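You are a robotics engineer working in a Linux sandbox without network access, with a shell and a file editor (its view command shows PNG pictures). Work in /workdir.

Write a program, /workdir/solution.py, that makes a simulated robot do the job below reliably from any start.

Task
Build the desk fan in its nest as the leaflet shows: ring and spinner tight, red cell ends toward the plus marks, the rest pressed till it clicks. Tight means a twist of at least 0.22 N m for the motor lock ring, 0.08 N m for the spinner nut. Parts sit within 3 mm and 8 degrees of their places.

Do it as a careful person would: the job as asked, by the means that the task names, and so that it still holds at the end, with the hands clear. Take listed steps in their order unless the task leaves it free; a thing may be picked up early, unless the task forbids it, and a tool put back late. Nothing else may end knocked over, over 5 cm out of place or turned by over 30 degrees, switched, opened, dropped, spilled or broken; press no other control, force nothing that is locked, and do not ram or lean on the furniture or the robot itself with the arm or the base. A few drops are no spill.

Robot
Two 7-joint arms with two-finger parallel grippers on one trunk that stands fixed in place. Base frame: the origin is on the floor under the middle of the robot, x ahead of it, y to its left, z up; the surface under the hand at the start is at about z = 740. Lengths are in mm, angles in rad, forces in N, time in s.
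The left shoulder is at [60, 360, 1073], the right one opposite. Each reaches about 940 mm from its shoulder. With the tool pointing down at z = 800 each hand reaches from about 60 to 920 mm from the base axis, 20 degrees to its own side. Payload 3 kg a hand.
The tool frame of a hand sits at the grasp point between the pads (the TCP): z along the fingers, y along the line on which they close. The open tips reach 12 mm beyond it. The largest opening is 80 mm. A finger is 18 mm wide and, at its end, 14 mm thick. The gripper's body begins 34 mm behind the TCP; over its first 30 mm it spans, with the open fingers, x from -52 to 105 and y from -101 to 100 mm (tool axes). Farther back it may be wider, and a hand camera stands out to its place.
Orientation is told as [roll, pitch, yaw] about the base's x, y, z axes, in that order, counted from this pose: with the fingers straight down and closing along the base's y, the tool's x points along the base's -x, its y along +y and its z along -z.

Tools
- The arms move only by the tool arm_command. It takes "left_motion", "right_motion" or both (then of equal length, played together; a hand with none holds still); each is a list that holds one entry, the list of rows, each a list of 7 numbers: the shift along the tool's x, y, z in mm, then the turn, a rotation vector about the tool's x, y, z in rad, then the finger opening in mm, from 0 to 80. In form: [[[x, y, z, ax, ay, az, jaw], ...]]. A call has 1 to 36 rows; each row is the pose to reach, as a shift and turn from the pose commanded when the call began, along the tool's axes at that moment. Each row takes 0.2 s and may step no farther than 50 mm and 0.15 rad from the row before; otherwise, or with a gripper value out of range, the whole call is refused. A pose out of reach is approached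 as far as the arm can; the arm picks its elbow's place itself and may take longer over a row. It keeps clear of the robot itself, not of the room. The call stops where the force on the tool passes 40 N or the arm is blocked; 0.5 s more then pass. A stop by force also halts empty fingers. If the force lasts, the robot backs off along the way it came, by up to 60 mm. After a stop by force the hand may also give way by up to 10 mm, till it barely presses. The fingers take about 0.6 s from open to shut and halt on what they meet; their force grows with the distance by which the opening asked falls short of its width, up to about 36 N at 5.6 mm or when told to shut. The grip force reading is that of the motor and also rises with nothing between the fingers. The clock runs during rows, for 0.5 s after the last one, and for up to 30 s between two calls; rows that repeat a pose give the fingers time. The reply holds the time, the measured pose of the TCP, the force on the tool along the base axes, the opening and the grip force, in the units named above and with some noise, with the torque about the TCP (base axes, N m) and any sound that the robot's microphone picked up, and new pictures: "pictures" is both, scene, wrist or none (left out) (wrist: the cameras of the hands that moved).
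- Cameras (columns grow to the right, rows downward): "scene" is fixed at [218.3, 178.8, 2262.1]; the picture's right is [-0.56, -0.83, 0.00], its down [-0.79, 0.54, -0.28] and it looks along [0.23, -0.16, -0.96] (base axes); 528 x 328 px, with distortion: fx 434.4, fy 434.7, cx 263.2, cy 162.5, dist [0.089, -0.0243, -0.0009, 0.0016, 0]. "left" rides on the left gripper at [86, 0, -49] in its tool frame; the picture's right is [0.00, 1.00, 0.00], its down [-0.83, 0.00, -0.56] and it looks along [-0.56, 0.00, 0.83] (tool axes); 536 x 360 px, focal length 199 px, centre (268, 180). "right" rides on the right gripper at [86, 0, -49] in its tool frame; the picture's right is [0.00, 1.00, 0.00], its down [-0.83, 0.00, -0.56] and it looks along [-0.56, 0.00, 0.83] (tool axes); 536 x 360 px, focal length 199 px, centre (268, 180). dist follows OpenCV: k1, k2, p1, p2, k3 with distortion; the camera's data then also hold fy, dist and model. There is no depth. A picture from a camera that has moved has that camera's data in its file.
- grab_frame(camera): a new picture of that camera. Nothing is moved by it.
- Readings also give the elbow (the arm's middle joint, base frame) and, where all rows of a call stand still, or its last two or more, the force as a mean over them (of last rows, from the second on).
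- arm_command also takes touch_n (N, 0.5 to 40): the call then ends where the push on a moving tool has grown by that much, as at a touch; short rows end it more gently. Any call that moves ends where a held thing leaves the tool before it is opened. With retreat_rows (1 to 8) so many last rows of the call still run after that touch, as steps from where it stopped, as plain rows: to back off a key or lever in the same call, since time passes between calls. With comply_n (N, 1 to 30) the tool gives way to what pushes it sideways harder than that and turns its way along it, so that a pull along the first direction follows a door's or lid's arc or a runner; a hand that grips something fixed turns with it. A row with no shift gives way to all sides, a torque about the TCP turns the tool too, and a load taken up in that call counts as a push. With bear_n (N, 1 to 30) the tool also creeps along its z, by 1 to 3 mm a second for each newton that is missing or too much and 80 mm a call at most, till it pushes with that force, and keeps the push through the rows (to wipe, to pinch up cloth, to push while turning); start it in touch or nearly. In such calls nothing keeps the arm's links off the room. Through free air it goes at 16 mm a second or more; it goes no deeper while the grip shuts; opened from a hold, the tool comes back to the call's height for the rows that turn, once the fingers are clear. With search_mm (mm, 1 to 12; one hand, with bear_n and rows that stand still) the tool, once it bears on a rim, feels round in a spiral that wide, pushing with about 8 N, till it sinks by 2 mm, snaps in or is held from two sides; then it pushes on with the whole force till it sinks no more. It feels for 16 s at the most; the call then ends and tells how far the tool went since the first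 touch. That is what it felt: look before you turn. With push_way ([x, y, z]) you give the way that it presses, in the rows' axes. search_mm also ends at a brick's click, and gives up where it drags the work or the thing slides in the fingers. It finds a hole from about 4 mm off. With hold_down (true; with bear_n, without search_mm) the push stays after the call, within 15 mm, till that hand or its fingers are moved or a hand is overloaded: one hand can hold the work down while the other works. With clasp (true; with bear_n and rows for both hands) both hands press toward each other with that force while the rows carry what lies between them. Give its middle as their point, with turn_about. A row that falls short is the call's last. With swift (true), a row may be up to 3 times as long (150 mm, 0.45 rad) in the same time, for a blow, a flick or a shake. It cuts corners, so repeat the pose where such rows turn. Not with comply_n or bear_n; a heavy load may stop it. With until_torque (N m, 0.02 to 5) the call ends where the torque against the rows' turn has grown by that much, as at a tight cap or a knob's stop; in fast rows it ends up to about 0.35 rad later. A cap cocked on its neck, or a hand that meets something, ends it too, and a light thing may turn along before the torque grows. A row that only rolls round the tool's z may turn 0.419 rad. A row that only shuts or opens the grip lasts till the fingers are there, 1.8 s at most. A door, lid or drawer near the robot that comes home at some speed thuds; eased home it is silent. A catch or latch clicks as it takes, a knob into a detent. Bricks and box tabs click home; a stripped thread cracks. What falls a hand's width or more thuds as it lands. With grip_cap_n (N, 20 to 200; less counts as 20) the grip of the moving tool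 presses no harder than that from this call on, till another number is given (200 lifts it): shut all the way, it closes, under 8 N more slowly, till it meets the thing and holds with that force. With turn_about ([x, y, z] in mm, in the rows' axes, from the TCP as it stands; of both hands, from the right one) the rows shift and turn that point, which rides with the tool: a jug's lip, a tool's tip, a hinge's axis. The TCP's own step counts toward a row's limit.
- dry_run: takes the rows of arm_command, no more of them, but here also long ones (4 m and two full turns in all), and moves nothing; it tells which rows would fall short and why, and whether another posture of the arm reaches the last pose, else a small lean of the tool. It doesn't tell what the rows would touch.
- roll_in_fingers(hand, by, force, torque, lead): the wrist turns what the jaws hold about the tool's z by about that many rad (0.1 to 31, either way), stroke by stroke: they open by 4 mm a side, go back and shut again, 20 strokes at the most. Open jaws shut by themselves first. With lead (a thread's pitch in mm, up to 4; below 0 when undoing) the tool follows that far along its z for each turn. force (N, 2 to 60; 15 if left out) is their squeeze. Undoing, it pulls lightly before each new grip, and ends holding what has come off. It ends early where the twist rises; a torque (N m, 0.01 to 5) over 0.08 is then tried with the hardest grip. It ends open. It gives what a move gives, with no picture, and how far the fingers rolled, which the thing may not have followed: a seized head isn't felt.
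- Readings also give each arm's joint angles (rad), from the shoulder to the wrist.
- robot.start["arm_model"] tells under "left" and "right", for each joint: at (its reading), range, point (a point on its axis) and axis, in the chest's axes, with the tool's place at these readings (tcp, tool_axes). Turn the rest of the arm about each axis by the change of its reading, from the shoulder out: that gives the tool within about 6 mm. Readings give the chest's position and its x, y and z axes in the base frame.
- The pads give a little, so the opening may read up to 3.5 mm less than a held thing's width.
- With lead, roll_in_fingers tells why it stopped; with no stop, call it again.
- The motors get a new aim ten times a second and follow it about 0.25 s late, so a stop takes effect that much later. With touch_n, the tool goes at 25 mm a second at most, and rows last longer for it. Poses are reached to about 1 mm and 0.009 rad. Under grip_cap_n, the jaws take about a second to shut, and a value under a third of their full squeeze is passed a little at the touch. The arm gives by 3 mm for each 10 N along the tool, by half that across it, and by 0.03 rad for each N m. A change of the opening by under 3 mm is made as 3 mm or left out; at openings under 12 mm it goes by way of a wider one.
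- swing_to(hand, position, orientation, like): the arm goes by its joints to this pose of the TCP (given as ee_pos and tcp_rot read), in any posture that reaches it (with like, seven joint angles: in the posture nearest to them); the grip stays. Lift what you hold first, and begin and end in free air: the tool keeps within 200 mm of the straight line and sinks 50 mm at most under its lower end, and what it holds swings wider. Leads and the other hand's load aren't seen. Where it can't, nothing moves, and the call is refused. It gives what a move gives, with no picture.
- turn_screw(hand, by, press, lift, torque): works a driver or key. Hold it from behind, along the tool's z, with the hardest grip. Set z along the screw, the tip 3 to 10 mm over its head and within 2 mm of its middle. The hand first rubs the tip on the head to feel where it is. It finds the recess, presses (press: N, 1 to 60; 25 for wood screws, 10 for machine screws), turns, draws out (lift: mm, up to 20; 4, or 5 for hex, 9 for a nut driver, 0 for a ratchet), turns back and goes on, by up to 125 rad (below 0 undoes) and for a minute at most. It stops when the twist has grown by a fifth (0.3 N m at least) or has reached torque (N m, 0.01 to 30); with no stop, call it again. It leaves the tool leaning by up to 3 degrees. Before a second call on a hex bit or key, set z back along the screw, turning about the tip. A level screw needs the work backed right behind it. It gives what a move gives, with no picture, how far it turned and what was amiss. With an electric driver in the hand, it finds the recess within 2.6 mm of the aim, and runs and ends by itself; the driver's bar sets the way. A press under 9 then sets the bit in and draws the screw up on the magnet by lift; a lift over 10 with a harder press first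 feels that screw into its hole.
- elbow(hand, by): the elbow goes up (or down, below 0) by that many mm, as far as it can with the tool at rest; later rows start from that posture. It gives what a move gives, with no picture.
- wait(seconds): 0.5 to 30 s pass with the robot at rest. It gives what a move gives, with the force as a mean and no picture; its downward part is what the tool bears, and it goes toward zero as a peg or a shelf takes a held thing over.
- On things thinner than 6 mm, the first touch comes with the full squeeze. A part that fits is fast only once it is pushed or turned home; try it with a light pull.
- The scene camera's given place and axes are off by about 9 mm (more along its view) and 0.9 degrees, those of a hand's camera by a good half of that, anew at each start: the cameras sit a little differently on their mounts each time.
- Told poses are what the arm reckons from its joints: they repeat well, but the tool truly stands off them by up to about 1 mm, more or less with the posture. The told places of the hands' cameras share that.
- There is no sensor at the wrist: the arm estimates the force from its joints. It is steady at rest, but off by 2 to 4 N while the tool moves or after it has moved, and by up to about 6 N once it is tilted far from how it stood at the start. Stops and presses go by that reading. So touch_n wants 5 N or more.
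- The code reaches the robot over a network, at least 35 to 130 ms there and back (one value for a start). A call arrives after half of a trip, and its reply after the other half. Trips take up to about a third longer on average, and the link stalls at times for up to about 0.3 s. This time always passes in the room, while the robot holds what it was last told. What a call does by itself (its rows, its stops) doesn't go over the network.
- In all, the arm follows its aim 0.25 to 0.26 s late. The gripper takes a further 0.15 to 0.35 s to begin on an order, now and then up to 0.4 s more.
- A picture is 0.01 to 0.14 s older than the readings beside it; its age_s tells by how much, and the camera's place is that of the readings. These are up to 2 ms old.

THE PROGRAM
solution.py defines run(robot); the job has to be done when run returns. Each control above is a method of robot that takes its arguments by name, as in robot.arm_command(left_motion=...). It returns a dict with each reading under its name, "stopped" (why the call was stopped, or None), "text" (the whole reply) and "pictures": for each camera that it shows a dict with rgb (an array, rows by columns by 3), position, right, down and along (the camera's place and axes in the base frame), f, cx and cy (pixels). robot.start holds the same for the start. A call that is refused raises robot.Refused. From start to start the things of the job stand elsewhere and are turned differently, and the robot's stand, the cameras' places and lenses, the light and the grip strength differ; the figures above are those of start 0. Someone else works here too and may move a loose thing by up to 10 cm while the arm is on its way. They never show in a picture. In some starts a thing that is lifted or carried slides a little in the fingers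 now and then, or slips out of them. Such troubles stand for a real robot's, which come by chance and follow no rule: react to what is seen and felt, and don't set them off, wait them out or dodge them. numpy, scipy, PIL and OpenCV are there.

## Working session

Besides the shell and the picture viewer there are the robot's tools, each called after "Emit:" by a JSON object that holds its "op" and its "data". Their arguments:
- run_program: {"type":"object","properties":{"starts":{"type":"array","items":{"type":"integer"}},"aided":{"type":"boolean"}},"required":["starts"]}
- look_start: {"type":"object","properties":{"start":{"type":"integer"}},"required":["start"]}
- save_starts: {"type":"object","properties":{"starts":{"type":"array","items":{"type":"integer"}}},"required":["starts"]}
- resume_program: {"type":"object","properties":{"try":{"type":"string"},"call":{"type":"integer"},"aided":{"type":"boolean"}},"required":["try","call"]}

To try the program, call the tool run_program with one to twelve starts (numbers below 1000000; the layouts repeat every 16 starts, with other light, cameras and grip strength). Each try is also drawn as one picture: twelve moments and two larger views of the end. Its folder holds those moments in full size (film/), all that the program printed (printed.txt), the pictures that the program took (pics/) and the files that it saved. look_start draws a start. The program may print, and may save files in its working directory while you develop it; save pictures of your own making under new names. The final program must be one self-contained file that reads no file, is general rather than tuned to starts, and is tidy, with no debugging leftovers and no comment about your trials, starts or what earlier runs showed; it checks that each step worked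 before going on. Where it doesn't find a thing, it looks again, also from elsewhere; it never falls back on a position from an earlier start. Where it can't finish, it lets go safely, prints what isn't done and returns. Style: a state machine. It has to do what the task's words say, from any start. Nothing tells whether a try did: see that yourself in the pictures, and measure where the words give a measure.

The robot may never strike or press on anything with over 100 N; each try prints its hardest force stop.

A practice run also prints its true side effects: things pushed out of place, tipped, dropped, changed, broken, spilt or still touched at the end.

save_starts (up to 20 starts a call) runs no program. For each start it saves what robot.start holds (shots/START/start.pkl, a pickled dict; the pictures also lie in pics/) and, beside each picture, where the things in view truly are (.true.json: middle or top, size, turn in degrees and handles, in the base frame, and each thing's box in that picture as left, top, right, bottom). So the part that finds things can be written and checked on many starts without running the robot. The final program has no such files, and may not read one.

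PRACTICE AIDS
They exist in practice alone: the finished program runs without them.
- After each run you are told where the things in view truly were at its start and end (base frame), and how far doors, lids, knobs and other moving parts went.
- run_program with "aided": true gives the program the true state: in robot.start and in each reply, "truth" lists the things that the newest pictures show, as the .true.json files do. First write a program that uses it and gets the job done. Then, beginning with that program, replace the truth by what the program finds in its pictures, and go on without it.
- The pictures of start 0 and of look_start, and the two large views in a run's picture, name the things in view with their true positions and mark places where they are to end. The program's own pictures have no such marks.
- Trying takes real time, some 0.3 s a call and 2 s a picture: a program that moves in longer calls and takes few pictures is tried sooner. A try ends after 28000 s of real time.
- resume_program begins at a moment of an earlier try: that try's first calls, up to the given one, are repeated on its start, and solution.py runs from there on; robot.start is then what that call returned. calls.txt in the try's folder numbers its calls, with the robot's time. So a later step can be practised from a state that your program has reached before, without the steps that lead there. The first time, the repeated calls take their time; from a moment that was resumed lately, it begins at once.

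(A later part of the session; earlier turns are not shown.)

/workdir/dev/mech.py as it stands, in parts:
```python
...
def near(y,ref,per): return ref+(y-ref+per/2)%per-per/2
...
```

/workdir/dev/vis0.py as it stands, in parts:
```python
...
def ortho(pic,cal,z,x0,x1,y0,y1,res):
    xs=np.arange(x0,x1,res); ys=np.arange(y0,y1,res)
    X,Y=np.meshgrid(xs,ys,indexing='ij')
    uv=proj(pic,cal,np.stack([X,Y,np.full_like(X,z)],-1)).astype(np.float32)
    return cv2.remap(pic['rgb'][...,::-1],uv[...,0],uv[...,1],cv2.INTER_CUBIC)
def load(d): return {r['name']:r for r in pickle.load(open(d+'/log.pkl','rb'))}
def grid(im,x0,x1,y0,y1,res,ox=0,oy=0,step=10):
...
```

```bash
mkdir -p /workdir/src; cd /workdir; cat > src/p1_head.py <<'E'
"""Builds the desk fan in its nest, step by step as the leaflet shows.

Lengths are in mm, angles in rad.  Heights named `tall`, `tip`, `seat` and the like count from
the table top; poses are in the robot's base frame.
"""
from dataclasses import dataclass
from enum import Enum, auto

import cv2
import numpy as np
from scipy import ndimage
from scipy.optimize import least_squares
from scipy.spatial.transform import Rotation

PI = np.pi
UP = np.array([0.0, 0.0, 1.0])
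TABLE = 740.0


class Setback(Exception):
    """A step did not go as meant; the job looks afresh and tries again."""


def spin(angle):
    """Rotation about the vertical."""
    c, s = np.cos(angle), np.sin(angle)
    return np.array([[c, -s, 0.0], [s, c, 0.0], [0.0, 0.0, 1.0]])


def heading(angle):
    return np.array([np.cos(angle), np.sin(angle), 0.0])


def wrap(angle, period=2 * PI):
    return (angle + period / 2) % period - period / 2


def at_height(point, z):
    return np.array([point[0], point[1], z], float)


def apart(a, b):
    """Distance on the table."""
    return float(np.hypot(a[0] - b[0], a[1] - b[1]))


@dataclass(frozen=True)
class Pose:
    """Place and axes of a thing; a part's origin is the middle of its underside."""
    pos: np.ndarray
    rot: np.ndarray

    @property
    def yaw(self):
        return float(np.arctan2(self.rot[1, 0], self.rot[0, 0]))

    def point(self, local):
        return np.asarray(local, float) @ self.rot.T + self.pos

    def local(self, point):
        return (np.asarray(point, float) - self.pos) @ self.rot

    def then(self, other):
        return Pose(self.point(other.pos), self.rot @ other.rot)

    def inverse(self):
        return Pose(-self.pos @ self.rot, self.rot.T)


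# ---------------------------------------------------------------------------------------------
# The kit
# ---------------------------------------------------------------------------------------------

@dataclass(frozen=True)
class Kind:
    """How a kind of part is shaped, held and fitted."""
    name: str
    half: tuple             # half length and half width of its footprint
    tall: float
    tip: float              # height of the fingertips above its underside when it is held
    width: float            # between the pads
    symmetry: float         # it fits again after this turn; 0 if it is round
    meet: float             # height of its underside where it meets the rim of its place
    seat: float             # ... and where it is home
    force: float            # the push that brings it home, N
    flats: float = None     # tool yaw, from the part's own, that closes on flat sides
    along: tuple = (0.0,)   # where along its length it may be taken
    let_go: float = 12.0    # the jaws open by so much to leave it in its place
    clicks: bool = False
    thread: tuple = None    # pitch, tightening torque in N m, squeeze in N


MOTOR = Kind("fan motor", (14, 17), 58, 17, 28, PI, 23, 9, 12, flats=PI / 2)
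RING = Kind("motor lock ring", (26.5, 26.5), 20, 6, 52.5, 0, 23, 16, 6, thread=(2, 0.3, 30))
PROPELLER = Kind("fan propeller", (61, 61), 21, 15.5, 32, 0, 67, 37.5, 15)
NUT = Kind("spinner nut", (13, 13), 14, 4, 26, 0, 65, 59, 5, thread=(1, 0.12, 20))
GUARD = Kind("front guard", (80, 80), 46, 32, 42, PI / 2, 59, 46, 15)
CAP = Kind("retaining cap", (8, 8), 13, 3, 16, 0, 59, 50.5, 12, let_go=10, clicks=True)
CENTRE_CAP = Kind("centre cap", (15, 15), 9.5, 2.5, 30, 0, 92, 87.3, 14, clicks=True)
CELL = Kind("battery cell", (32.5, 9), 18, 6, 18, 2 * PI, 24, 11, 6, flats=0, let_go=7, clicks=True)
BOARD = Kind("speed board", (21, 16), 32, 13, 6, PI, 22, 15, 12, let_go=8)
COVER = Kind("foot cover", (100, 24), 20, 12, 48, PI, 29, 16, 8, flats=0, along=(-62.0, 62.0),
             let_go=9, clicks=True)
KNOB = Kind("speed knob", (12, 12), 15, 4, 24, 0, 47, 37, 14, clicks=True)


@dataclass(frozen=True)
class Step:
    """One part and its place in the body's frame: origin under the hub, foot toward -x."""
    kind: Kind
    place: tuple
    turn: float = 0.0
    stance: tuple = ()      # (tool yaw, leeway) pairs that keep the hand off the fan; () is any
    press: tuple = None     # where, beside its place, shut fingers press it home, and how hard


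FOOT = -124.0
PIN = 61.5
FROM_FRONT = ((0.0, 0.4),)
FROM_SIDE = ((PI / 2, 0.1), (-PI / 2, 0.1))
STEPS = (
    Step(MOTOR, (0, 0), PI / 2),
    Step(RING, (0, 0)),
    Step(PROPELLER, (0, 0)),
    Step(NUT, (0, 0)),
    Step(GUARD, (0, 0)),
    *(Step(CAP, (x, y), stance=((np.arctan2(y, x) + PI, 0.8), (np.arctan2(y, x), 0.3)), press=(0, 14))
      for x, y in ((PIN, PIN), (PIN, -PIN), (-PIN, PIN), (-PIN, -PIN))),
    Step(CENTRE_CAP, (0, 0), press=(0, 18)),
    Step(CELL, (FOOT, -59), -PI / 2, FROM_SIDE, (0, 22)),
    Step(CELL, (FOOT, 59), -PI / 2, FROM_SIDE, (0, 22)),
    Step(BOARD, (FOOT, 0), PI / 2, FROM_FRONT, (0, 30)),
    Step(COVER, (FOOT, 0), PI / 2, FROM_SIDE, (22, 30)),
    Step(KNOB, (FOOT, 0), 0.0, FROM_FRONT, (0, 25)),
)
KINDS = tuple(dict.fromkeys(step.kind for step in STEPS))


@dataclass(eq=False)
class Part:
    kind: Kind
    pose: Pose


E
cat > src/p2_arm.py <<'E'
# ---------------------------------------------------------------------------------------------
# The arms
# ---------------------------------------------------------------------------------------------

TOOL_DOWN = np.diag([-1.0, 1.0, -1.0])
TIP = 12.0                  # the fingertips reach so far beyond the TCP
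TRAVEL = TABLE + 150        # an empty hand passes over everything on the table at this height


def tool_axes(yaw, pitch=0.0):
    """A positive pitch raises the camera's side of the hand."""
    c, s = np.cos(pitch), np.sin(pitch)
    return spin(yaw) @ np.array([[c, 0, s], [0, 1, 0], [-s, 0, c]]) @ TOOL_DOWN


class Link:
    """The robot and its latest reply."""

    def __init__(self, robot):
        self.robot = robot
        self.reply = robot.start
        self.clicks = 0

    def call(self, control, **arguments):
        try:
            self.reply = getattr(self.robot, control)(**arguments)
        except self.robot.Refused as refusal:
            raise Setback(f"{control} was refused: {refusal}") from None
        heard = str(self.reply.get("heard", ""))
        self.clicks += "snap" in heard or "click" in heard
        stopped = self.reply["stopped"] or ""
        if "left the tool" in stopped:
            raise Setback("the part slipped out of the fingers")
        return stopped


class Arm:
    def __init__(self, link, side):
        self.link, self.side = link, side
        self.sign = 1 if side == "left" else -1
        chest = np.array(link.reply["chest position"])
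        self.shoulder = chest + link.reply["arm_model"][side]["point"][0]
        self.jaw = 80.0
        self.parked = False

    def reading(self, name):
        return np.array(self.link.reply[f"{self.side}_{name}"], float)

    @property
    def pose(self):
        rot = Rotation.from_euler("xyz", self.reading("tcp_rot")).as_matrix() @ TOOL_DOWN
        return Pose(self.reading("ee_pos"), rot)

    @property
    def pos(self):
        return self.reading("ee_pos")

    @property
    def yaw(self):
        return float(self.reading("tcp_rot")[2])

    @property
    def pitch(self):
        return float(self.reading("tcp_rot")[1])

    @property
    def opening(self):
        return float(self.reading("grip_width"))

    def azimuth(self, pos):
        return np.arctan2(pos[1] - self.shoulder[1], pos[0] - self.shoulder[0])

    def wrist_turn(self, pos, yaw):
        """How far the last joint stands from the middle of its range."""
        return wrap(yaw - self.azimuth(pos) + self.sign * PI / 4)

    def strain(self, pos, yaw, pitch=0.0):
        """0 for an easy pose, more toward the arm's limits, infinite beyond them."""
        axis = tool_axes(yaw, pitch)[:, 2]
        to_shoulder = self.shoulder - (pos - 207 * axis)
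        along = to_shoulder @ axis
        stretch = np.hypot(along, np.linalg.norm(to_shoulder - along * axis) - 88)
        turn = abs(self.wrist_turn(pos, yaw))
        if not 250 < stretch < 706 or turn > 2.6:
            return np.inf
        return max(0, stretch - 680) / 15 + max(0, 290 - stretch) / 20 + 2 * max(0, turn - 2.0)

    def rows(self, pos, yaw, pitch, stride):
        """Rows to a pose, eased in and out, turning the way that the last joint allows."""
        start = self.pose
        turn = (self.wrist_turn(pos, yaw) - self.wrist_turn(start.pos, self.yaw)
                + self.azimuth(pos) - self.azimuth(start.pos))
        lean = Rotation.from_matrix(start.rot.T @ spin(-turn) @ tool_axes(yaw, pitch)).as_rotvec()
        shift = start.local(pos)
        need = max(np.linalg.norm(shift) / stride, (abs(turn) + np.linalg.norm(lean)) / 0.135)
        count = max(1, int(np.ceil(need)))
        pace = np.ones(count) if count < 3 else np.r_[0.35, 0.7, np.ones(count - 2), 0.7, 0.35]
        rows = []
        for share in np.cumsum(pace) / pace.sum():
            rot = start.rot.T @ spin(turn * share) @ start.rot @ Rotation.from_rotvec(lean * share).as_matrix()
            rows.append(np.r_[shift * share, Rotation.from_matrix(rot).as_rotvec()])
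        return rows

    def play(self, rows, **options):
        motion = [[*map(float, row), float(np.clip(self.jaw, 0, 80))] for row in rows]
        self.parked = False
        return self.link.call("arm_command", **{f"{self.side}_motion": [motion]}, **options)

    def move(self, pos, yaw=None, pitch=0.0, jaw=None, stride=45.0, look=False, touch=None):
        """Moves in a straight line; with `touch`, tells whether it ended at one."""
        if yaw is None:
            yaw, pitch = self.yaw, self.pitch
        if jaw is not None:
            self.jaw = jaw
        options = {"touch_n": touch} if touch else {}
        for _ in range(8):
            rows = self.rows(np.asarray(pos, float), yaw, pitch, stride)
            fit = next((i for i, row in enumerate(rows) if i >= 34 or np.linalg.norm(row[3:]) > 2.9), len(rows))
            last = fit == len(rows)
            if last and look:
                stopped = self.play(rows + rows[-1:], pictures="wrist", **options)
            else:
                stopped = self.play(rows[:fit], **options)
            if stopped and not touch:
                raise Setback(f"the {self.side} hand was stopped: {stopped}")
            if stopped or last:
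                return bool(stopped)
        raise Setback(f"the {self.side} hand does not get where it should")

    def rise(self, z, stride=25.0):
        if self.pos[2] < z - 1:
            self.move(at_height(self.pos, z), stride=stride)

    def travel(self, pos, yaw, pitch=0.0, jaw=None, look=False):
        """Takes the empty hand to a pose by way of free air."""
        if apart(pos, self.pos) > 90 or abs(wrap(yaw - self.yaw)) > 0.3:
            self.rise(TRAVEL, stride=45)
            if pos[2] < TRAVEL - 5:
                self.move(at_height(pos, TRAVEL), yaw, pitch, jaw)
        self.move(pos, yaw, pitch, jaw, look=look)

    def grip(self, jaw, look=False):
        self.jaw = jaw
        self.play([np.zeros(6)] * 3, **({"pictures": "wrist"} if look else {}))

    def bear(self, force, rows=6, **options):
        """Pushes straight down with this force."""
        way = [float(v) for v in -UP @ self.pose.rot]
        return self.play([np.zeros(6)] * rows, bear_n=force, push_way=way, **options)

    def park(self):
        if not self.parked:
            self.rise(TRAVEL + 40, stride=45)
            self.move([400, 560 * self.sign, 1050], 0.0, jaw=80)
            self.parked = True


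E
cat > src/p4_plan.py <<'E'
# ---------------------------------------------------------------------------------------------
# Choosing grips
# ---------------------------------------------------------------------------------------------

def patch(xs, ys, z):
    return np.array([(x, y, z) for x in xs for y in ys], float)


HAND_BODY = np.vstack([
    patch(np.linspace(-20, 20, 7), np.linspace(-100, 100, 31), -35),
    patch((-27, 27), np.linspace(-101, 101, 31), -42),
    patch((-34, 34), np.linspace(-101, 101, 31), -58),
    patch((-52, -43), np.linspace(-24, 24, 7), -55),
    patch(np.linspace(34, 110, 12), np.linspace(-26, 26, 9), -34),
    [(55 * np.cos(a), 55 * np.sin(a), z) for a in np.arange(0, 6.2, 0.2) for z in (-110, -200)]])
FINGER = np.vstack([patch((-9, -3, 3, 9), (0, 5, 10, 14), TIP), patch((-9, 0, 9), (18,), 0),
                    patch((-10, 0, 10), (22,), -12), patch((-11, 0, 11), (28,), -25)])


def hand_points(jaw):
    finger = FINGER + [0, jaw / 2, 0]
    return np.vstack([HAND_BODY, finger, finger * [1, -1, 1]])


def disc(radius, centre=(0, 0)):
    angles = np.linspace(0, 2 * PI, 24, endpoint=False)
    return np.c_[centre[0] + radius * np.cos(angles), centre[1] + radius * np.sin(angles)]


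def oblong(x0, x1, y):
    return np.array([(x0, -y), (x1, -y), (x1, y), (x0, y)], float)


def bulk(kind):
    """A part as outlines with their heights."""
    if kind is GUARD:
        return [(disc(80), 20), (disc(60), 28), (disc(25), 46),
                *((disc(12, (x, y)), 6) for x in (-PIN, PIN) for y in (-PIN, PIN))]
    if kind is MOTOR:
        return [(oblong(-14, 14, 17), 26), (disc(6), 58)]
    if kind.half[0] == kind.half[1]:
        return [(disc(kind.half[0]), kind.tall)]
    return [(oblong(-kind.half[0], kind.half[0], kind.half[1]), kind.tall)]


def fan_bulk(done):
    """The nest and the fan, as far as the steps `done` have built it."""
    kinds = [step.kind for step in done]
    shapes = [(oblong(-170, 68, 114), 8), (oblong(-160, -88, 112), 17), (oblong(FOOT - 24, FOOT + 24, 100), 30),
              (oblong(FOOT, 0, 19), 40), (disc(82), 47),
              *((disc(12, (x, y)), 65) for x in (-PIN, PIN) for y in (-PIN, PIN))]
    if MOTOR in kinds:
        shapes.append((disc(14), 74))
    if GUARD in kinds:
        shapes += [(disc(82), 60), (disc(62), 73), (disc(40), 80), (disc(23), 98)]
    if BOARD in kinds:
        shapes += [(oblong(FOOT - 24, FOOT + 24, 100), 38), (disc(12, (FOOT, 0)), 53)]
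    return shapes


class Terrain:
    """A height map of the table."""

    def __init__(self, clutter, fan, done, parts):
        self.heights = clutter.copy()
        self.add(fan, fan_bulk(done))
        for part in parts:
            self.add(part.pose, bulk(part.kind))
        self.near = cv2.dilate(self.heights, np.ones((3, 3), np.uint8))
        self.wide = cv2.dilate(self.heights, cv2.getStructuringElement(cv2.MORPH_ELLIPSE, (11, 11)))

    def add(self, pose, shapes):
        for outline, tall in shapes:
            points = pose.point([(x, y, z) for x, y in outline for z in (0, tall)])
            layer = np.zeros_like(self.heights)
            cv2.fillConvexPoly(layer, cv2.convexHull(cells(points)[:, ::-1].astype(np.int32)),
                               float(points[:, 2].max() - TABLE))
            np.maximum(self.heights, layer, out=self.heights)

    def crowding(self, tool, jaw):
        """0 for a hand with room round it, more for a tight spot, infinite if it would touch."""
        points = tool.point(hand_points(jaw))
        index, height = tuple(cells(points).T), points[:, 2] - TABLE
        margin = np.where(np.arange(len(points)) < len(HAND_BODY), 3.0, 0.0)
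        if (height < self.near[index] + margin).any():
            return np.inf
        grazing = (height < self.wide[index] + 3 * margin).sum()
        return 1.5 + 0.1 * min(grazing, 20) if grazing else 0.0

    def highest(self, start, end, radius):
        """The top of whatever lies within `radius` of a line."""
        lane = np.zeros(self.heights.shape, np.uint8)
        a, b = (tuple(int(v) for v in cells(p)[::-1]) for p in (start, end))
        cv2.line(lane, a, b, 1, int(2 * radius / CELL_SIZE))
        return float(self.heights[(lane > 0) & (self.heights < WALL)].max(initial=0))

    def room(self):
        """For each cell, the distance to the nearest thing."""
        return ndimage.distance_transform_edt(self.heights <= 0) * CELL_SIZE


@dataclass
class Plan:
    """A grip on a part and the yaw with which the hand puts it down."""
    arm: Arm
    part: Part
    grip: np.ndarray
    yaw: float
    pitch: float
    goal: Pose
    end_yaw: float
    cost: float
    final: bool = True

    @property
    def jaw(self):
        return pick_opening(self.part.kind)


PITCHES = (0.0, -0.13, 0.13, -0.24, 0.26, 0.45)
TURNS = np.arange(24) * PI / 12


def pick_opening(kind):
    return min(80.0, kind.width + 16)


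def grips(arm, part, terrain, pitches):
    """The ways (point, yaw, pitch, cost) in which this arm can take an upright part."""
    kind = part.kind
    yaws = TURNS if kind.flats is None else (kind.flats, kind.flats + PI)
    for along in kind.along:
        for pitch in pitches:
            lift = TIP * np.cos(pitch) + 9 * abs(np.sin(pitch))
            point = part.pose.point([along, 0, kind.tip + lift])
            for yaw in part.pose.yaw + np.array(yaws):
                cost = arm.strain(point, yaw, pitch) + arm.strain(point + 70 * UP, yaw, pitch)
                if cost < np.inf:
                    cost += terrain.crowding(Pose(point, tool_axes(yaw, pitch)), pick_opening(kind))
                if cost < np.inf:
                    yield point, yaw, pitch, cost + 8 * abs(pitch)


def fitting_plan(arms, part, step, seats, terrain):
    """The easiest way to take the part straight to its place, or None."""
    kind, best = part.kind, None
    for arm in arms:
        fan = seats[arm]
        goal = fan.then(Pose(np.array([*step.place, kind.seat]), spin(step.turn)))
        turns = np.arange(0, 2 * PI - 0.01, kind.symmetry) if kind.symmetry else TURNS
        stances = {}
        for point, yaw, pitch, cost in grips(arm, part, terrain, PITCHES if kind is CAP else PITCHES[:1]):
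            local = part.pose.local(point)
            for turn in turns:
                placed = Pose(goal.pos, spin(goal.yaw + turn))
                end, end_yaw = placed.point(local), yaw + placed.yaw - part.pose.yaw
                key = (round(wrap(end_yaw), 3), pitch, round(end[0]), round(end[1]))
                if key not in stances:
                    stances[key] = stance_cost(arm, step, fan, end, end_yaw, pitch, terrain)
                total = cost + stances[key] + 0.15 * abs(arm.wrist_turn(end, end_yaw) - arm.wrist_turn(point, yaw))
                if total < (best.cost if best else np.inf):
                    best = Plan(arm, part, point, yaw, pitch, placed, end_yaw, total)
    return best


def stance_cost(arm, step, fan, point, yaw, pitch, terrain):
    """How well a tool pose suits a step."""
    cost = arm.strain(point, yaw, pitch) + arm.strain(point + 40 * UP, yaw, pitch)
    if step.stance:
        off = min(abs(wrap(yaw - fan.yaw - middle)) / leeway + i * (step.kind is CAP)
                  if abs(wrap(yaw - fan.yaw - middle)) <= leeway else np.inf
                  for i, (middle, leeway) in enumerate(step.stance))
        cost += 0.5 * off
    else:
        cost += (1.0 if step.kind.thread else 0.2) * abs(arm.wrist_turn(point, yaw))
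    body = Pose(point, tool_axes(yaw, pitch)).point(HAND_BODY)
    return np.inf if (terrain.wide[tuple(cells(body).T)] >= WALL).any() else cost


def relay_plan(arms, part, step, seats, terrain, table):
    """A way to move the part to a free spot from where it can be taken to its place."""
    kind = part.kind
    room = np.where(table, terrain.room(), 0)
    spots = []
    for index in np.argwhere(room[::8, ::8] > np.hypot(*kind.half) + 22) * 8:
        spot = cell_point(index)
        reach = min(arm.strain(spot + 20 * UP, arm.azimuth(spot)) for arm in arms)
        if reach < np.inf and apart(spot, part.pose.pos) > 30:
            spare = min(room[tuple(index)] - max(kind.half), 80)
            spots.append((reach + apart(spot, part.pose.pos) / 400 - spare / 30, tuple(spot)))
    options = sorted(((cost, i, arm, point, yaw, pitch) for arm in arms
                      for i, (point, yaw, pitch, cost) in enumerate(grips(arm, part, terrain, PITCHES))),
                     key=lambda option: option[:2])[:12]
    best, tried = None, 0
    for spot_cost, spot in sorted(spots):
        spot = np.array(spot)
        if not any(arm.strain(spot + 20 * UP, arm.azimuth(spot)) < np.inf and
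                   arm.strain(seats[arm].point([*step.place, kind.seat + 30]), 0.0) < np.inf for arm in arms):
            continue
        ways = []
        for cost, _, arm, point, yaw, pitch in options:
            for turn in TURNS[::2]:
                placed = Pose(spot, spin(part.pose.yaw + turn))
                end = placed.point(part.pose.local(point))
                total = cost + spot_cost + arm.strain(end, yaw + turn, pitch) + 0.15 * abs(wrap(turn))
                if total < np.inf:
                    total += terrain.crowding(Pose(end, tool_axes(yaw + turn, pitch)), pick_opening(kind))
                if total < np.inf:
                    ways.append(Plan(arm, part, point, yaw, pitch, placed, yaw + turn, total, final=False))
        onward = {}
        for way in sorted(ways, key=lambda way: way.cost):
            key = round(way.goal.yaw, 3) if kind.symmetry else 0
            if key not in onward:
                onward[key] = fitting_plan(arms, Part(kind, way.goal), step, seats, terrain)
            if onward[key]:
                way.cost += onward[key].cost
                if best is None or way.cost < best.cost:
                    best = way
        tried += bool(ways)
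        if best and tried >= 8 or tried >= 40:
            break
    return best


E
cat > src/p3_map.py <<'E'
# ---------------------------------------------------------------------------------------------
# The map's grid
# ---------------------------------------------------------------------------------------------

CELL_SIZE = 2.5
MAP_CORNER = np.array([150.0, -800.0])
MAP_SHAPE = (400, 680)
WALL = 300.0                # the height given to large things that are no part of the kit


def cells(points):
    index = np.rint((np.asarray(points)[..., :2] - MAP_CORNER) / CELL_SIZE).astype(int)
    return np.clip(index, 0, np.array(MAP_SHAPE) - 1)


def cell_point(index, z=TABLE):
    flat = np.asarray(index) * CELL_SIZE + MAP_CORNER
    return np.concatenate([flat, np.full(flat.shape[:-1] + (1,), z)], axis=-1)


E
```

```text
(no output)
```

```bash
cd /workdir; cat > src/p5_job.py <<'E'
# ---------------------------------------------------------------------------------------------
# The job
# ---------------------------------------------------------------------------------------------

class State(Enum):
    SURVEY = auto()
    CALIBRATE = auto()
    CHOOSE = auto()
    APPROACH = auto()
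    PICK = auto()
    CARRY = auto()
    SET_DOWN = auto()
    INSERT = auto()
    SCREW = auto()
    PRESS = auto()
    CHECK = auto()
    RECOVER = auto()
    FINISH = auto()


class Job:
    MOST_SETBACKS = 6       # in one step

    def __init__(self, robot):
        self.link = Link(robot)
        self.arms = [Arm(self.link, side) for side in ("left", "right")]
        self.sight = Sight(self.link, self.arms)
        self.done = []
        self.parts = []
        self.fans = {}
        self.fresh = set()
        self.plan = None
        self.hold = None
        self.setbacks = 0

    @property
    def step(self):
        return STEPS[len(self.done)]

    def run(self):
        state = State.SURVEY
        while state is not State.FINISH:
            try:
                state = getattr(self, state.name.lower())()
            except Setback as setback:
                print(f"{self.step.kind.name}: {setback}")
                self.setbacks += 1
                state = State.RECOVER if self.setbacks <= self.MOST_SETBACKS else State.FINISH
        self.finish()

    def use(self, arm):
        for other in self.arms:
            if other is not arm:
                other.park()
        return arm

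    def look(self, arm, target, yaw, pitch=0.0, ahead=60.0, height=60.0, jaw=80.0):
        """A picture with the TCP `height` over the target and up to `ahead` beyond it."""
        for beyond in np.arange(ahead, -100, -10):
            pos = target + beyond * heading(yaw) + height * UP
            if arm.strain(pos, yaw, pitch) < np.inf and self.terrain().crowding(Pose(pos, tool_axes(yaw, pitch)), jaw) < np.inf:
                arm.travel(pos, yaw, pitch, jaw, look=True)
                return [self.sight.view(arm)]
        return []

    def terrain(self, without=None):
        return Terrain(self.sight.clutter, self.sight.fan, self.done, [p for p in self.parts if p is not without])

    def survey(self):
        views = []
        for arm in self.arms:
            arm.park()
        for arm in self.arms:
            for x, y in ((450, 430), (680, 430), (680, 90), (450, 90)):
                arm.move([x, y * arm.sign, TABLE + 290], 0.0, 0.3, look=True)
                views.append(self.sight.view(arm))
            arm.park()
        self.parts = self.sight.survey(views, self.done)
        return State.CHOOSE if self.fans else State.CALIBRATE

    def calibrate(self):
        fan = self.sight.fan
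        foot = fan.point([FOOT, 0, 0])
        for arm in reversed(self.arms):
            self.use(arm)
            side = -arm.sign
            views = []
            for yaw, pitch, ahead, height in ((0, 0, 60, 130), (0, 0, 10, 95), (-1.3 * side, 0, 50, 115),
                                              (1.4 * side, 0, 50, 115), (2.7 * side, 0, 50, 125),
                                              (0.7 * side, 0.55, 60, 100)):
                views += self.look(arm, foot, fan.yaw + yaw, pitch, ahead, height)
            views += self.look(arm, fan.pos, fan.yaw, 0.45, 30, 120)
            self.fans[arm] = self.sight.calibrate(arm, views)
            self.fresh.add(arm)
        return State.CHOOSE

    def measure_fan(self, arm):
        fan = self.fans[arm]
        views = self.look(arm, fan.point([FOOT, 0, 0]), fan.yaw, 0.0, 50, 125)
        self.fans[arm] = self.sight.measure_fan(arm, views, fan)
        self.fresh.add(arm)

    def choose(self):
        step = self.step
        place = self.sight.fan.point([*step.place, 0])
        parts = [part for part in self.parts if part.kind is step.kind]
        if not parts:
            raise Setback("it is nowhere to be seen")
        part = min(parts, key=lambda part: apart(part.pose.pos, place))
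        terrain = self.terrain(without=part)
        self.plan = fitting_plan(self.arms, part, step, self.fans, terrain)
        if self.plan is None or self.plan.cost > 6:
            relay = relay_plan(self.arms, part, step, self.fans, terrain, self.sight.table)
            if relay and (self.plan is None or relay.cost + 4 < self.plan.cost):
                self.plan = relay
        if self.plan is None:
            raise Setback("no hand can take it")
        arm = self.use(self.plan.arm)
        if self.plan.final and arm not in self.fresh:
            self.measure_fan(arm)
            return State.CHOOSE
        return State.APPROACH

    def approach(self):
        plan = self.plan
        arm, part, kind = plan.arm, plan.part, plan.part.kind
        was = part.pose
        local, turn = was.local(plan.grip), plan.yaw - was.yaw
        height = max(kind.tall + 32, self.terrain().highest(was.pos, was.pos, 60) + 25)
        views = self.look(arm, was.pos, plan.yaw, plan.pitch, 60, height + 10)
        for final in (False, True):
            if final:
                arm.travel(at_height(part.pose.point(local), TABLE + height), part.pose.yaw + turn, plan.pitch,
                           80, look=True)
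                views.append(self.sight.view(arm))
            found = self.sight.refine(part, views) if views else part.pose
            if found is None:
                raise Setback("it is no longer where it was seen")
            part.pose = found
            if apart(found.pos, was.pos) > 12 or abs(wrap(found.yaw - was.yaw)) > 0.25:
                return State.CHOOSE
        plan.grip, plan.yaw = part.pose.point(local), part.pose.yaw + turn
        return State.PICK

    def pick(self):
        plan = self.plan
        arm, part, kind = plan.arm, plan.part, plan.part.kind
        arm.move(plan.grip + (kind.tall - kind.tip + 6) * UP, plan.yaw, plan.pitch, plan.jaw, stride=20)
        for above in (5, 0):
            if arm.move(plan.grip + above * UP, plan.yaw, plan.pitch, stride=5, touch=12):
                raise Setback("the fingers met something on their way down")
        arm.grip(0, look=True)
        if abs(arm.opening + 1 - kind.width) > 2.5:
            raise Setback(f"the fingers shut to {arm.opening:.0f} mm, not on the part")
        tool = arm.pose
        across = tool.rot[:, 1] * [1, 1, 0]
        pos = part.pose.pos + across * (across @ (tool.pos - part.pose.point([part.pose.local(tool.pos)[0] * (kind.flats is not None), 0, 0])))
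        yaw = part.pose.yaw if kind.flats is None else part.pose.yaw + wrap(arm.yaw - plan.yaw)
        self.hold = tool.inverse().then(Pose(pos, spin(yaw)))
        self.held_view = self.sight.view(arm)
        return State.CARRY

    def place_tool(self, height):
        """The tool's place that holds the part's underside this far over its goal."""
        plan = self.plan
        axes = tool_axes(plan.end_yaw, plan.pitch)
        return plan.goal.pos + height * UP - axes @ self.hold.pos

    def lower(self, height, **how):
        return self.plan.arm.move(self.place_tool(height), self.plan.end_yaw, self.plan.pitch, **how)

    def height(self):
        """How far the held part is over its goal."""
        return self.plan.arm.pose.point(self.hold.pos)[2] - self.plan.goal.pos[2]

    def carry(self):
        plan = self.plan
        arm, part, kind = plan.arm, plan.part, plan.part.kind
        held = arm.pose.then(self.hold)
        plan.end_yaw = arm.yaw + plan.goal.yaw - held.yaw
        terrain = self.terrain(without=part)
        below = arm.pos[2] - held.pos[2]
        clear = max(terrain.highest(held.pos, plan.goal.pos, np.hypot(*kind.half) + max(kind.along) + 30) + 12,
                    terrain.highest(held.pos, plan.goal.pos, 125) + 8 - below - 30, 15)
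        arm.rise(TABLE + clear + below, stride=20)
        self.lower(TABLE + clear - plan.goal.pos[2], stride=35)
        return State.INSERT if plan.final else State.SET_DOWN

    def let_go(self, wider):
        arm = self.plan.arm
        arm.grip(self.plan.part.kind.width + wider)
        self.hold = None
        arm.move(arm.pos + 30 * UP, stride=12)

    def set_down(self):
        self.lower(6, stride=15)
        self.lower(-2, stride=2, touch=6)
        self.let_go(16)
        self.plan.part.pose = self.plan.goal
        return State.CHOOSE

    def insert(self):
        plan = self.plan
        arm, kind = plan.arm, plan.part.kind
        rim = kind.meet - kind.seat
        self.lower(rim + 14, stride=15)
        self.lower(rim + 7, stride=5, look=True)
        self.sight.view(arm)
        self.link.clicks = 0
        self.lower(rim + 2.5, stride=5)
        if kind.thread:
            arm.bear(kind.force, rows=10)
            return State.SCREW
        self.lower(0, stride=2.5, touch=7)
        arm.bear(min(kind.force, 8))
        if self.height() > max(rim - 3, 3) and kind is not CELL:
            arm.bear(8, search_mm=4)
        if kind.force > 8:
            arm.bear(kind.force, rows=8)
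        if self.height() > (8 if kind is CELL else 3):
            raise Setback(f"it stands {self.height():.0f} mm too high")
        self.let_go(kind.let_go)
        return State.PRESS if self.step.press and not self.link.clicks else State.CHECK

    def screw(self):
        plan = self.plan
        arm, kind = plan.arm, plan.part.kind
        lead, torque, squeeze = kind.thread
        centre = self.place_tool(0)
        self.hold = None
        stops = 0
        for _ in range(10):
            stopped = self.link.call("roll_in_fingers", hand=arm.side, by=3 * PI, force=squeeze, torque=torque, lead=lead)
            arm.jaw = kind.width + 13
            if "twist" in stopped:
                stops += 1
            elif stopped:
                raise Setback(stopped)
            if stops == 2:
                break
            arm.move(at_height(centre, arm.pos[2]), plan.end_yaw)
        else:
            raise Setback("it does not get tight")
        arm.move(arm.pos + 30 * UP, stride=12)
        self.fresh.clear()
        return State.CHECK

    def press(self):
        plan, step = self.plan, self.step
        arm, kind = plan.arm, step.kind
        beside, force = step.press
        fan = self.fans[arm]
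        top = fan.point([step.place[0], step.place[1] + beside, kind.seat + kind.tall + TIP])
        yaw, pitch = (fan.yaw, 0.0) if step.place[0] == FOOT else (plan.end_yaw, plan.pitch)
        arm.travel(top + 22 * UP, yaw, pitch, jaw=0)
        arm.move(top + 9 * UP, yaw, pitch, stride=7)
        arm.bear(8, rows=10)
        arm.bear(force, rows=8)
        high = arm.pos[2] - top[2]
        arm.move(arm.pos + 30 * UP, stride=12)
        if abs(high) > 2.5:
            raise Setback(f"pressed, it stands {high:.1f} mm off its height")
        return State.CHECK

    def check(self):
        plan, step = self.plan, self.step
        arm = plan.arm
        top = max(step.kind.seat + step.kind.tall, 70 if GUARD not in [s.kind for s in self.done] else 90)
        yaw = self.fans[arm].yaw if step.place[0] == FOOT else arm.yaw
        views = self.look(arm, at_height(plan.goal.pos, TABLE), yaw, plan.pitch, 30, top + 35)
        self.parts.remove(plan.part)
        if not self.sight.seated(step, plan.goal, views):
            raise Setback("it is not in its place")
        self.done.append(step)
        self.setbacks = 0
        self.plan = None
        if step.kind is CENTRE_CAP:
            self.fresh.clear()
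        return State.FINISH if len(self.done) == len(STEPS) else State.CHOOSE

    def recover(self):
        arm = self.plan.arm if self.plan else None
        if arm and not arm.parked:
            if self.hold is not None and arm.opening > 3:
                return State.FINISH
            self.hold = None
            arm.grip(max(arm.opening + 10, 30))
            arm.rise(TRAVEL)
            arm.move(arm.pos, jaw=80, look=True)
            self.sight.view(arm)
        self.plan = None
        return State.SURVEY

    def finish(self):
        for arm in self.arms:
            try:
                if arm.opening < 79:
                    arm.grip(min(80, arm.opening + 8))
                arm.park()
            except Setback as setback:
                print(setback)
        missing = [step.kind.name for step in STEPS[len(self.done):]]
        print("Not done: " + ", ".join(missing) if missing else "The fan is built.")


def run(robot):
    Job(robot).run()
E
cat > dev/stub.py <<'E'
import pickle, os
def true_pose(t):
    z=t['foot_top_z'][0]
    return Pose(np.array([t['centre'][0],t['centre'][1],TABLE if abs(z-TABLE)<1.5 else z]),spin(np.radians(t['yaw'])))
class Sight:
    def __init__(s,link,arms):
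        s.link=link; s.fan=None; s.n=0; s.tag=''
        s.clutter=np.zeros(MAP_SHAPE,np.float32); s.table=np.ones(MAP_SHAPE,bool)
    def view(s,arm):
        r=s.link.reply
        rec={k:v for k,v in r.items() if k not in('pictures','text')}; pic=dict(r['pictures'][arm.side]); rgb=pic.pop('rgb')
        rec.update(pic=pic,hand=arm.side,tag=JOB.tag(),png=cv2.imencode('.png',rgb)[1],hold=None if JOB.hold is None else (JOB.hold.pos,JOB.hold.rot),ndone=len(JOB.done))
        with open('views.pkl','ab') as f: pickle.dump(rec,f)
        rec['rgb']=rgb
        return rec
    def things(s,views):
        T={}
        for v in views:
            for t in v['truth']: T[(t['name'],tuple(t['centre']))]=t
        return list(T.values())
    def body(s,views):
        for t in s.things(views):
            if t['name']=='desk fan body':
                R=spin(np.radians(t['yaw']+90)); return Pose(at_height(t['centre'],TABLE)+R@[37,0,0],R)
    def survey(s,views,done):
        s.fan=s.body(views) or s.fan; parts=[]
        for t in s.things(views):
            for k in KINDS:
                if k.name==t['name']:
                    p=true_pose(t); l=s.fan.local(p.pos)
                    if t['tilt']>8: print('  TIPPED',t,np.round(l)); continue
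                    if p.pos[2]>TABLE+2:
                        if k is JOB.step.kind: print('  RAISED',t,np.round(l))
                        continue
                    parts.append(Part(k,p if k.symmetry else Pose(p.pos,spin(0))))
        P=cell_point(np.moveaxis(np.indices(MAP_SHAPE),0,-1)); free=np.zeros(MAP_SHAPE,bool)
        for v in views:
            pic=v['pic']; R=np.array([pic['right'],pic['down'],pic['along']]).T; q=(P-pic['position'])@R
            z=np.maximum(q[...,2],1); u=(268+199.3*q[...,0]/z).astype(np.float32); w=(180+199.3*q[...,1]/z).astype(np.float32)
            im=cv2.GaussianBlur(v['rgb'],(0,0),0.8).astype(np.float32)
            m=((im[...,1]>1.35*im[...,0])&(im[...,1]>1.08*im[...,2])).astype(np.uint8)
            free|=cv2.remap(m,u,w,cv2.INTER_NEAREST)>0
        lab,n=ndimage.label(ndimage.binary_opening(free,iterations=2)); free=lab==np.argmax(np.bincount(lab.ravel())[1:])+1
        hull=np.zeros(MAP_SHAPE,np.uint8); cv2.fillConvexPoly(hull,cv2.convexHull(np.argwhere(free)[:,::-1].astype(np.int32)),1)
        s.table=ndimage.binary_erosion(hull>0,iterations=16)
        known=Terrain(np.zeros(MAP_SHAPE,np.float32),s.fan,done,parts).wide>0
        lab,n=ndimage.label(ndimage.binary_opening(ndimage.binary_erosion(hull>0,iterations=3)&~free&~known,iterations=4))
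        area=np.bincount(lab.ravel())*CELL_SIZE**2
        h=np.where(area>12000,WALL,14.0); h[0]=0
        s.clutter=h[lab].astype(np.float32)
        cv2.imwrite('map.png',np.clip(Terrain(s.clutter,s.fan,done,parts).heights*3+30*s.table,0,255).astype(np.uint8))
        return parts
    def calibrate(s,arm,views): return s.body(views) or s.fan
    def measure_fan(s,arm,views,fan): return s.body(views) or fan
    def refine(s,part,views):
        c=[t for t in views[-1]['truth'] if t['name']==part.kind.name and apart(t['centre'],part.pose.pos)<110 and t['foot_top_z'][0]<742]
        if not c: return None
        p=true_pose(min(c,key=lambda t:apart(t['centre'],part.pose.pos)))
        return p if part.kind.symmetry else Pose(p.pos,spin(0))
    def seated(s,step,goal,views):
        c=[t for t in s.things(views) if t['name']==step.kind.name]
        if not c: print('  check: not in view'); return True
        t=min(c,key=lambda t:apart(t['centre'],goal.pos))
        d=np.r_[np.array(t['centre'][:2])-goal.pos[:2],t['foot_top_z'][0]-goal.pos[2]]
        print(f"  check {step.kind.name} d={np.round(d,1)} tilt={t['tilt']} yaw={t['yaw']} t={s.link.reply['clock']}")
        return np.abs(d).max()<3.5
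E
cat > dev/trace.py <<'E'
import sys, time, traceback
_call=Link.call
def call(self,control,**a):
    t0=self.reply['clock']
    try: return _call(self,control,**a)
    finally:
        r=self.reply; h=a.get('hand') or ('left' if 'left_motion' in a else 'right')
        o={k:v for k,v in a.items() if not k.endswith('_motion') and k not in('hand','push_way')}
        n=len(a[h+'_motion'][0]) if h+'_motion' in a else 0
        extra=[l for l in r['text'].split('\n') if not l.startswith(('left_','right_','chest','clock','stops so','truth')) and 'joints allow' not in l and 'picture' not in l]
        JOB.ncall+=1
        with open('trace.txt','a') as f:
            print(f"{JOB.ncall} {JOB.tag()} {h[0]} t={r['clock']} n={n} {o or ''} p={r[h+'_ee_pos']} r={r[h+'_tcp_rot']} F={r[h+'_ft_force']} Tz={r[h+'_torque'][2]} w={r[h+'_grip_width']} q3={r[h+'_joint angles'][2]}"
                  +(f" H={JOB.height():.1f}" if JOB.hold is not None and JOB.plan else ''),' | '.join(extra)[:300],file=f)
Link.call=call
class DevJob(Job):
    ncall=0; state='start'
    def tag(s): return f"{s.state}:{s.step.kind.name.replace(' ','_') if len(s.done)<len(STEPS) else 'end'}"
    def note(s,*a):
        with open('trace.txt','a') as f: print('#',*a,file=f)
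def _wrapstate(name):
    f=getattr(Job,name)
    def g(s):
        s.state=name; t=time.process_time(); r=f(s)
        if name=='choose' and r is State.APPROACH:
            p=s.plan; s.note('plan',p.arm.side,'final' if p.final else 'RELAY',np.round(p.grip),f'yaw {wrap(p.yaw):.2f} pitch {p.pitch} ->',np.round(p.goal.pos),f'yaw {wrap(p.end_yaw):.2f} cost {p.cost:.1f} cpu {time.process_time()-t:.1f}')
        return r
    setattr(DevJob,name,g)
for st in State: _wrapstate(st.name.lower())
def run(robot):
    global JOB
    JOB=DevJob(robot)
    try: JOB.run()
    except Exception: print(traceback.format_exc()[-900:])
    print('clock',JOB.link.reply['clock'],'calls',JOB.ncall)
E
cat src/p1_head.py src/p2_arm.py src/p3_map.py src/p4_plan.py dev/stub.py src/p5_job.py dev/trace.py > solution.py
cat > tmp/plantest.py <<'E'
import sys,json,pickle,time; sys.path.insert(0,'.')
from solution import *
class L: pass
for s in range(16):
    T={}
    for c in ['scene','left','right']:
        for t in json.load(open(f'shots/{s}/pics/000_{c}.true.json'))['things']: T[(t['name'],tuple(t['centre']))]=t
    st=pickle.load(open(f'shots/{s}/start.pkl','rb')); l=L(); l.reply=st
    arms=[Arm(l,h) for h in('left','right')]
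    b=[t['centre'] for t in T.values() if t['name']=='desk fan body'] or [np.array(t['centre'])+[33,395,0] for t in T.values() if 'holder' in t['name']] or [[498,130]]
    fan=Pose(at_height(b[0],740)+[37,0,0],spin(0)); fans={a:fan for a in arms}
    parts=[Part(k,true_pose(t) if k.symmetry else Pose(true_pose(t).pos,spin(0))) for t in T.values() for k in KINDS if k.name==t['name']]
    cl=np.zeros(MAP_SHAPE,np.float32); P=cell_point(np.moveaxis(np.indices(MAP_SHAPE),0,-1))
    cl[(P[...,0]>b[0][0]+250)&(abs(P[...,1]-b[0][1]+50)<210)]=WALL
    cl[(P[...,0]>b[0][0]+280)&(P[...,1]<b[0][1]-440)]=WALL
    table=(P[...,0]>b[0][0]-185)&(abs(P[...,1]-b[0][1]+50)<580)
    done=[]; out=[]; t0=time.time()
    for step in STEPS:
        ps=[p for p in parts if p.kind is step.kind]
        if ps:
            part=min(ps,key=lambda p:apart(p.pose.pos,fan.point([*step.place,0]))); parts.remove(part)
            ter=Terrain(cl,fan,done,parts); p=fitting_plan(arms,part,step,fans,ter); txt=f'{p.arm.side[0]}{p.cost:.1f}'+(f'p{p.pitch}' if p.pitch else '') if p else 'x'
            if p is None or p.cost>6:
                r=relay_plan(arms,part,step,fans,ter,table); txt+=f'/R{r.arm.side[0]}{r.cost:.1f}p{r.pitch}' if r else '/NONE'
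            out.append(step.kind.name.split()[-1]+':'+txt)
        done.append(step)
    print(s,fan.pos[:2],f'{time.time()-t0:.1f}s',' '.join(out))
E
python3 tmp/plantest.py
```

```text
0 [685.  30.] 0.5s motor:r0.4 ring:l0.2 propeller:r0.0 nut:r0.0 guard:l0.1 cap:l0.1 cap:r1.4p-0.13 cap:x/NONE cap:l0.2 cap:l0.0 cell:r0.1 cell:r0.1 board:r0.3 cover:l0.1 knob:l0.0
1 [635. 130.] 0.7s motor:x/NONE ring:x/NONE propeller:r0.0 nut:r0.1 guard:l0.0 cap:l0.0 cap:r0.1 cap:l0.0 cap:l0.2 cap:l0.0 cell:x/NONE cell:r0.1 board:r0.1 cover:l0.1 knob:l1.6
2 [635.  80.] 0.3s motor:r0.4 ring:l0.1 propeller:r0.0 nut:l0.1 guard:l0.1 cap:l0.0 cap:r0.0 cap:l0.1 cap:l0.8 cell:r0.1 cell:r0.3 board:r0.3 cover:l0.2 knob:l0.0
3 [735.  30.] 1.3s motor:l0.3 ring:l0.1 propeller:x/Rr1.2p-0.24 nut:r1.7 guard:l0.1 cap:x/NONE cap:l4.5p0.45 cap:l0.0 cap:r0.0 cap:l0.0 cell:x/Rr-1.7p0.0 cell:r0.1 board:x/Rr1.7p0.45 cover:l0.1 knob:l0.0
4 [585.  30.] 0.6s motor:r0.4 ring:r0.1 propeller:r0.0 nut:l0.5 guard:l0.0 cap:l0.0 cap:r0.0 cap:l0.0 cap:r0.0 cap:l0.0 cell:x/NONE cell:r0.1 board:r0.4 cover:l0.0 knob:r0.0
5 [735. 130.] 1.3s motor:l0.4 ring:x/Rr-2.4p0.0 propeller:x/Rr-0.8p0.0 nut:x/Rr-2.1p0.0 guard:l1.7 cap:x/NONE cap:l1.8p0.13 cap:l0.2 cap:l0.1 cap:l0.0 cell:r0.1 cell:r2.2 board:r0.2 cover:l0.2 knob:l0.0
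6 [535. 180.] 0.6s motor:l2.2 ring:r0.1 propeller:r0.0 nut:l0.3 guard:l0.1 cap:l0.3 cap:r0.0 cap:r0.5 cap:l1.9p0.13 cap:r0.0 cell:l0.1 cell:x/Rr0.4p0.26 board:l0.0 cover:l0.1 knob:x/NONE
7 [685. 230.] 1.0s motor:l0.3 ring:x/Rr3.4p0.45 propeller:l0.0 nut:x/Rr-2.3p0.0 guard:l0.0 cap:l0.1 cap:l0.6 cap:l0.1 cap:l0.0 cap:l0.0 cell:l2.4 cell:x/NONE board:r1.4 cover:l0.0 knob:l0.0
8 [635. 130.] 0.4s motor:l0.3 ring:r0.3 propeller:r0.1 nut:r0.1 guard:l0.1 cap:l0.1 cap:l0.5 cap:l0.0 cap:l1.1 cap:l0.7 cell:r0.3 cell:r0.2 board:r0.1 cover:l0.1 knob:l2.2
9 [535. 130.] 0.4s motor:r0.5 ring:r0.0 propeller:l0.0 nut:l0.1 guard:l0.1 cap:l0.0 cap:r0.1 cap:l0.5 cap:l2.9p0.26 cap:r0.2 cell:x/NONE cell:l0.2 board:r0.1 cover:l0.1 knob:r0.0
10 [635.  80.] 0.7s motor:r0.4 ring:l0.2 propeller:r0.0 nut:r0.1 guard:l0.0 cap:l0.0 cap:r0.0 cap:l0.0 cap:l0.2 cap:l0.0 cell:x/Rl-2.1p0.0 cell:r0.2 board:l0.2 cover:l0.2 knob:l0.0
11 [685.  80.] 0.8s motor:r0.6 ring:l0.1 propeller:x/Rr-0.2p-0.24 nut:r0.1 guard:l0.1 cap:x/NONE cap:l4.6p0.13 cap:l0.0 cap:r0.0 cap:l0.0 cell:r1.8 cell:x/Rr-2.1p0.0 board:r0.1 cover:l0.1 knob:l0.0
12 [585. 230.] 0.7s motor:x/Rr-1.1p0.0 ring:l1.0 propeller:l0.0 nut:l0.2 guard:l0.0 cap:l0.0 cap:l0.5 cap:l0.0 cap:l0.0 cap:l0.0 cell:r0.1 cell:l0.3 board:l0.1 cover:l0.1 knob:x/NONE
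13 [735.  80.] 1.6s motor:l0.3 ring:x/Rr-0.6p0.0 propeller:x/NONE nut:l0.1 guard:l0.1 cap:l0.2 cap:l2.8p0.26 cap:l0.1 cap:r0.1 cap:l0.0 cell:r2.2 cell:r0.1 board:x/Rr1.5p-0.24 cover:l0.2 knob:l0.0
14 [685.  80.] 0.8s motor:r0.5 ring:l0.1 propeller:x/Rr-0.2p-0.24 nut:r0.1 guard:l0.1 cap:x/NONE cap:l0.7 cap:l0.0 cap:r0.0 cap:x/NONE cell:r0.2 cell:r0.2 board:r0.0 cover:l0.0 knob:r0.0
15 [685.  30.] 1.0s motor:l0.3 ring:r0.0 propeller:r0.0 nut:r0.1 guard:l0.0 cap:l1.7p-0.13 cap:r0.0 cap:l0.0 cap:r0.0 cap:l0.0 cell:r0.2 cell:r0.0 board:x/Rr-0.2p-0.24 cover:l0.1 knob:r0.2
```

```bash
cd /workdir; cat > tmp/o3.py <<'E'
import sys; sys.path.insert(0,'dev')
from vis0 import *
L=load('runs/005_start9'); cal=np.load('tmp/cal9L.npy')
ims=[]
for n,z in (('L0',746),('L9',746),('L12',755)):
    im=ortho(L[n]['pic'],cal,z,535-185,535+110,130-130,130+130,0.42)
    ims.append(grid(im,535-185,535+110,0,260,0.42,535,130,20))
cv2.imwrite('tmp/a.png',np.hstack(ims))
E
python3 tmp/o3.py
```

```text
(no output)
```

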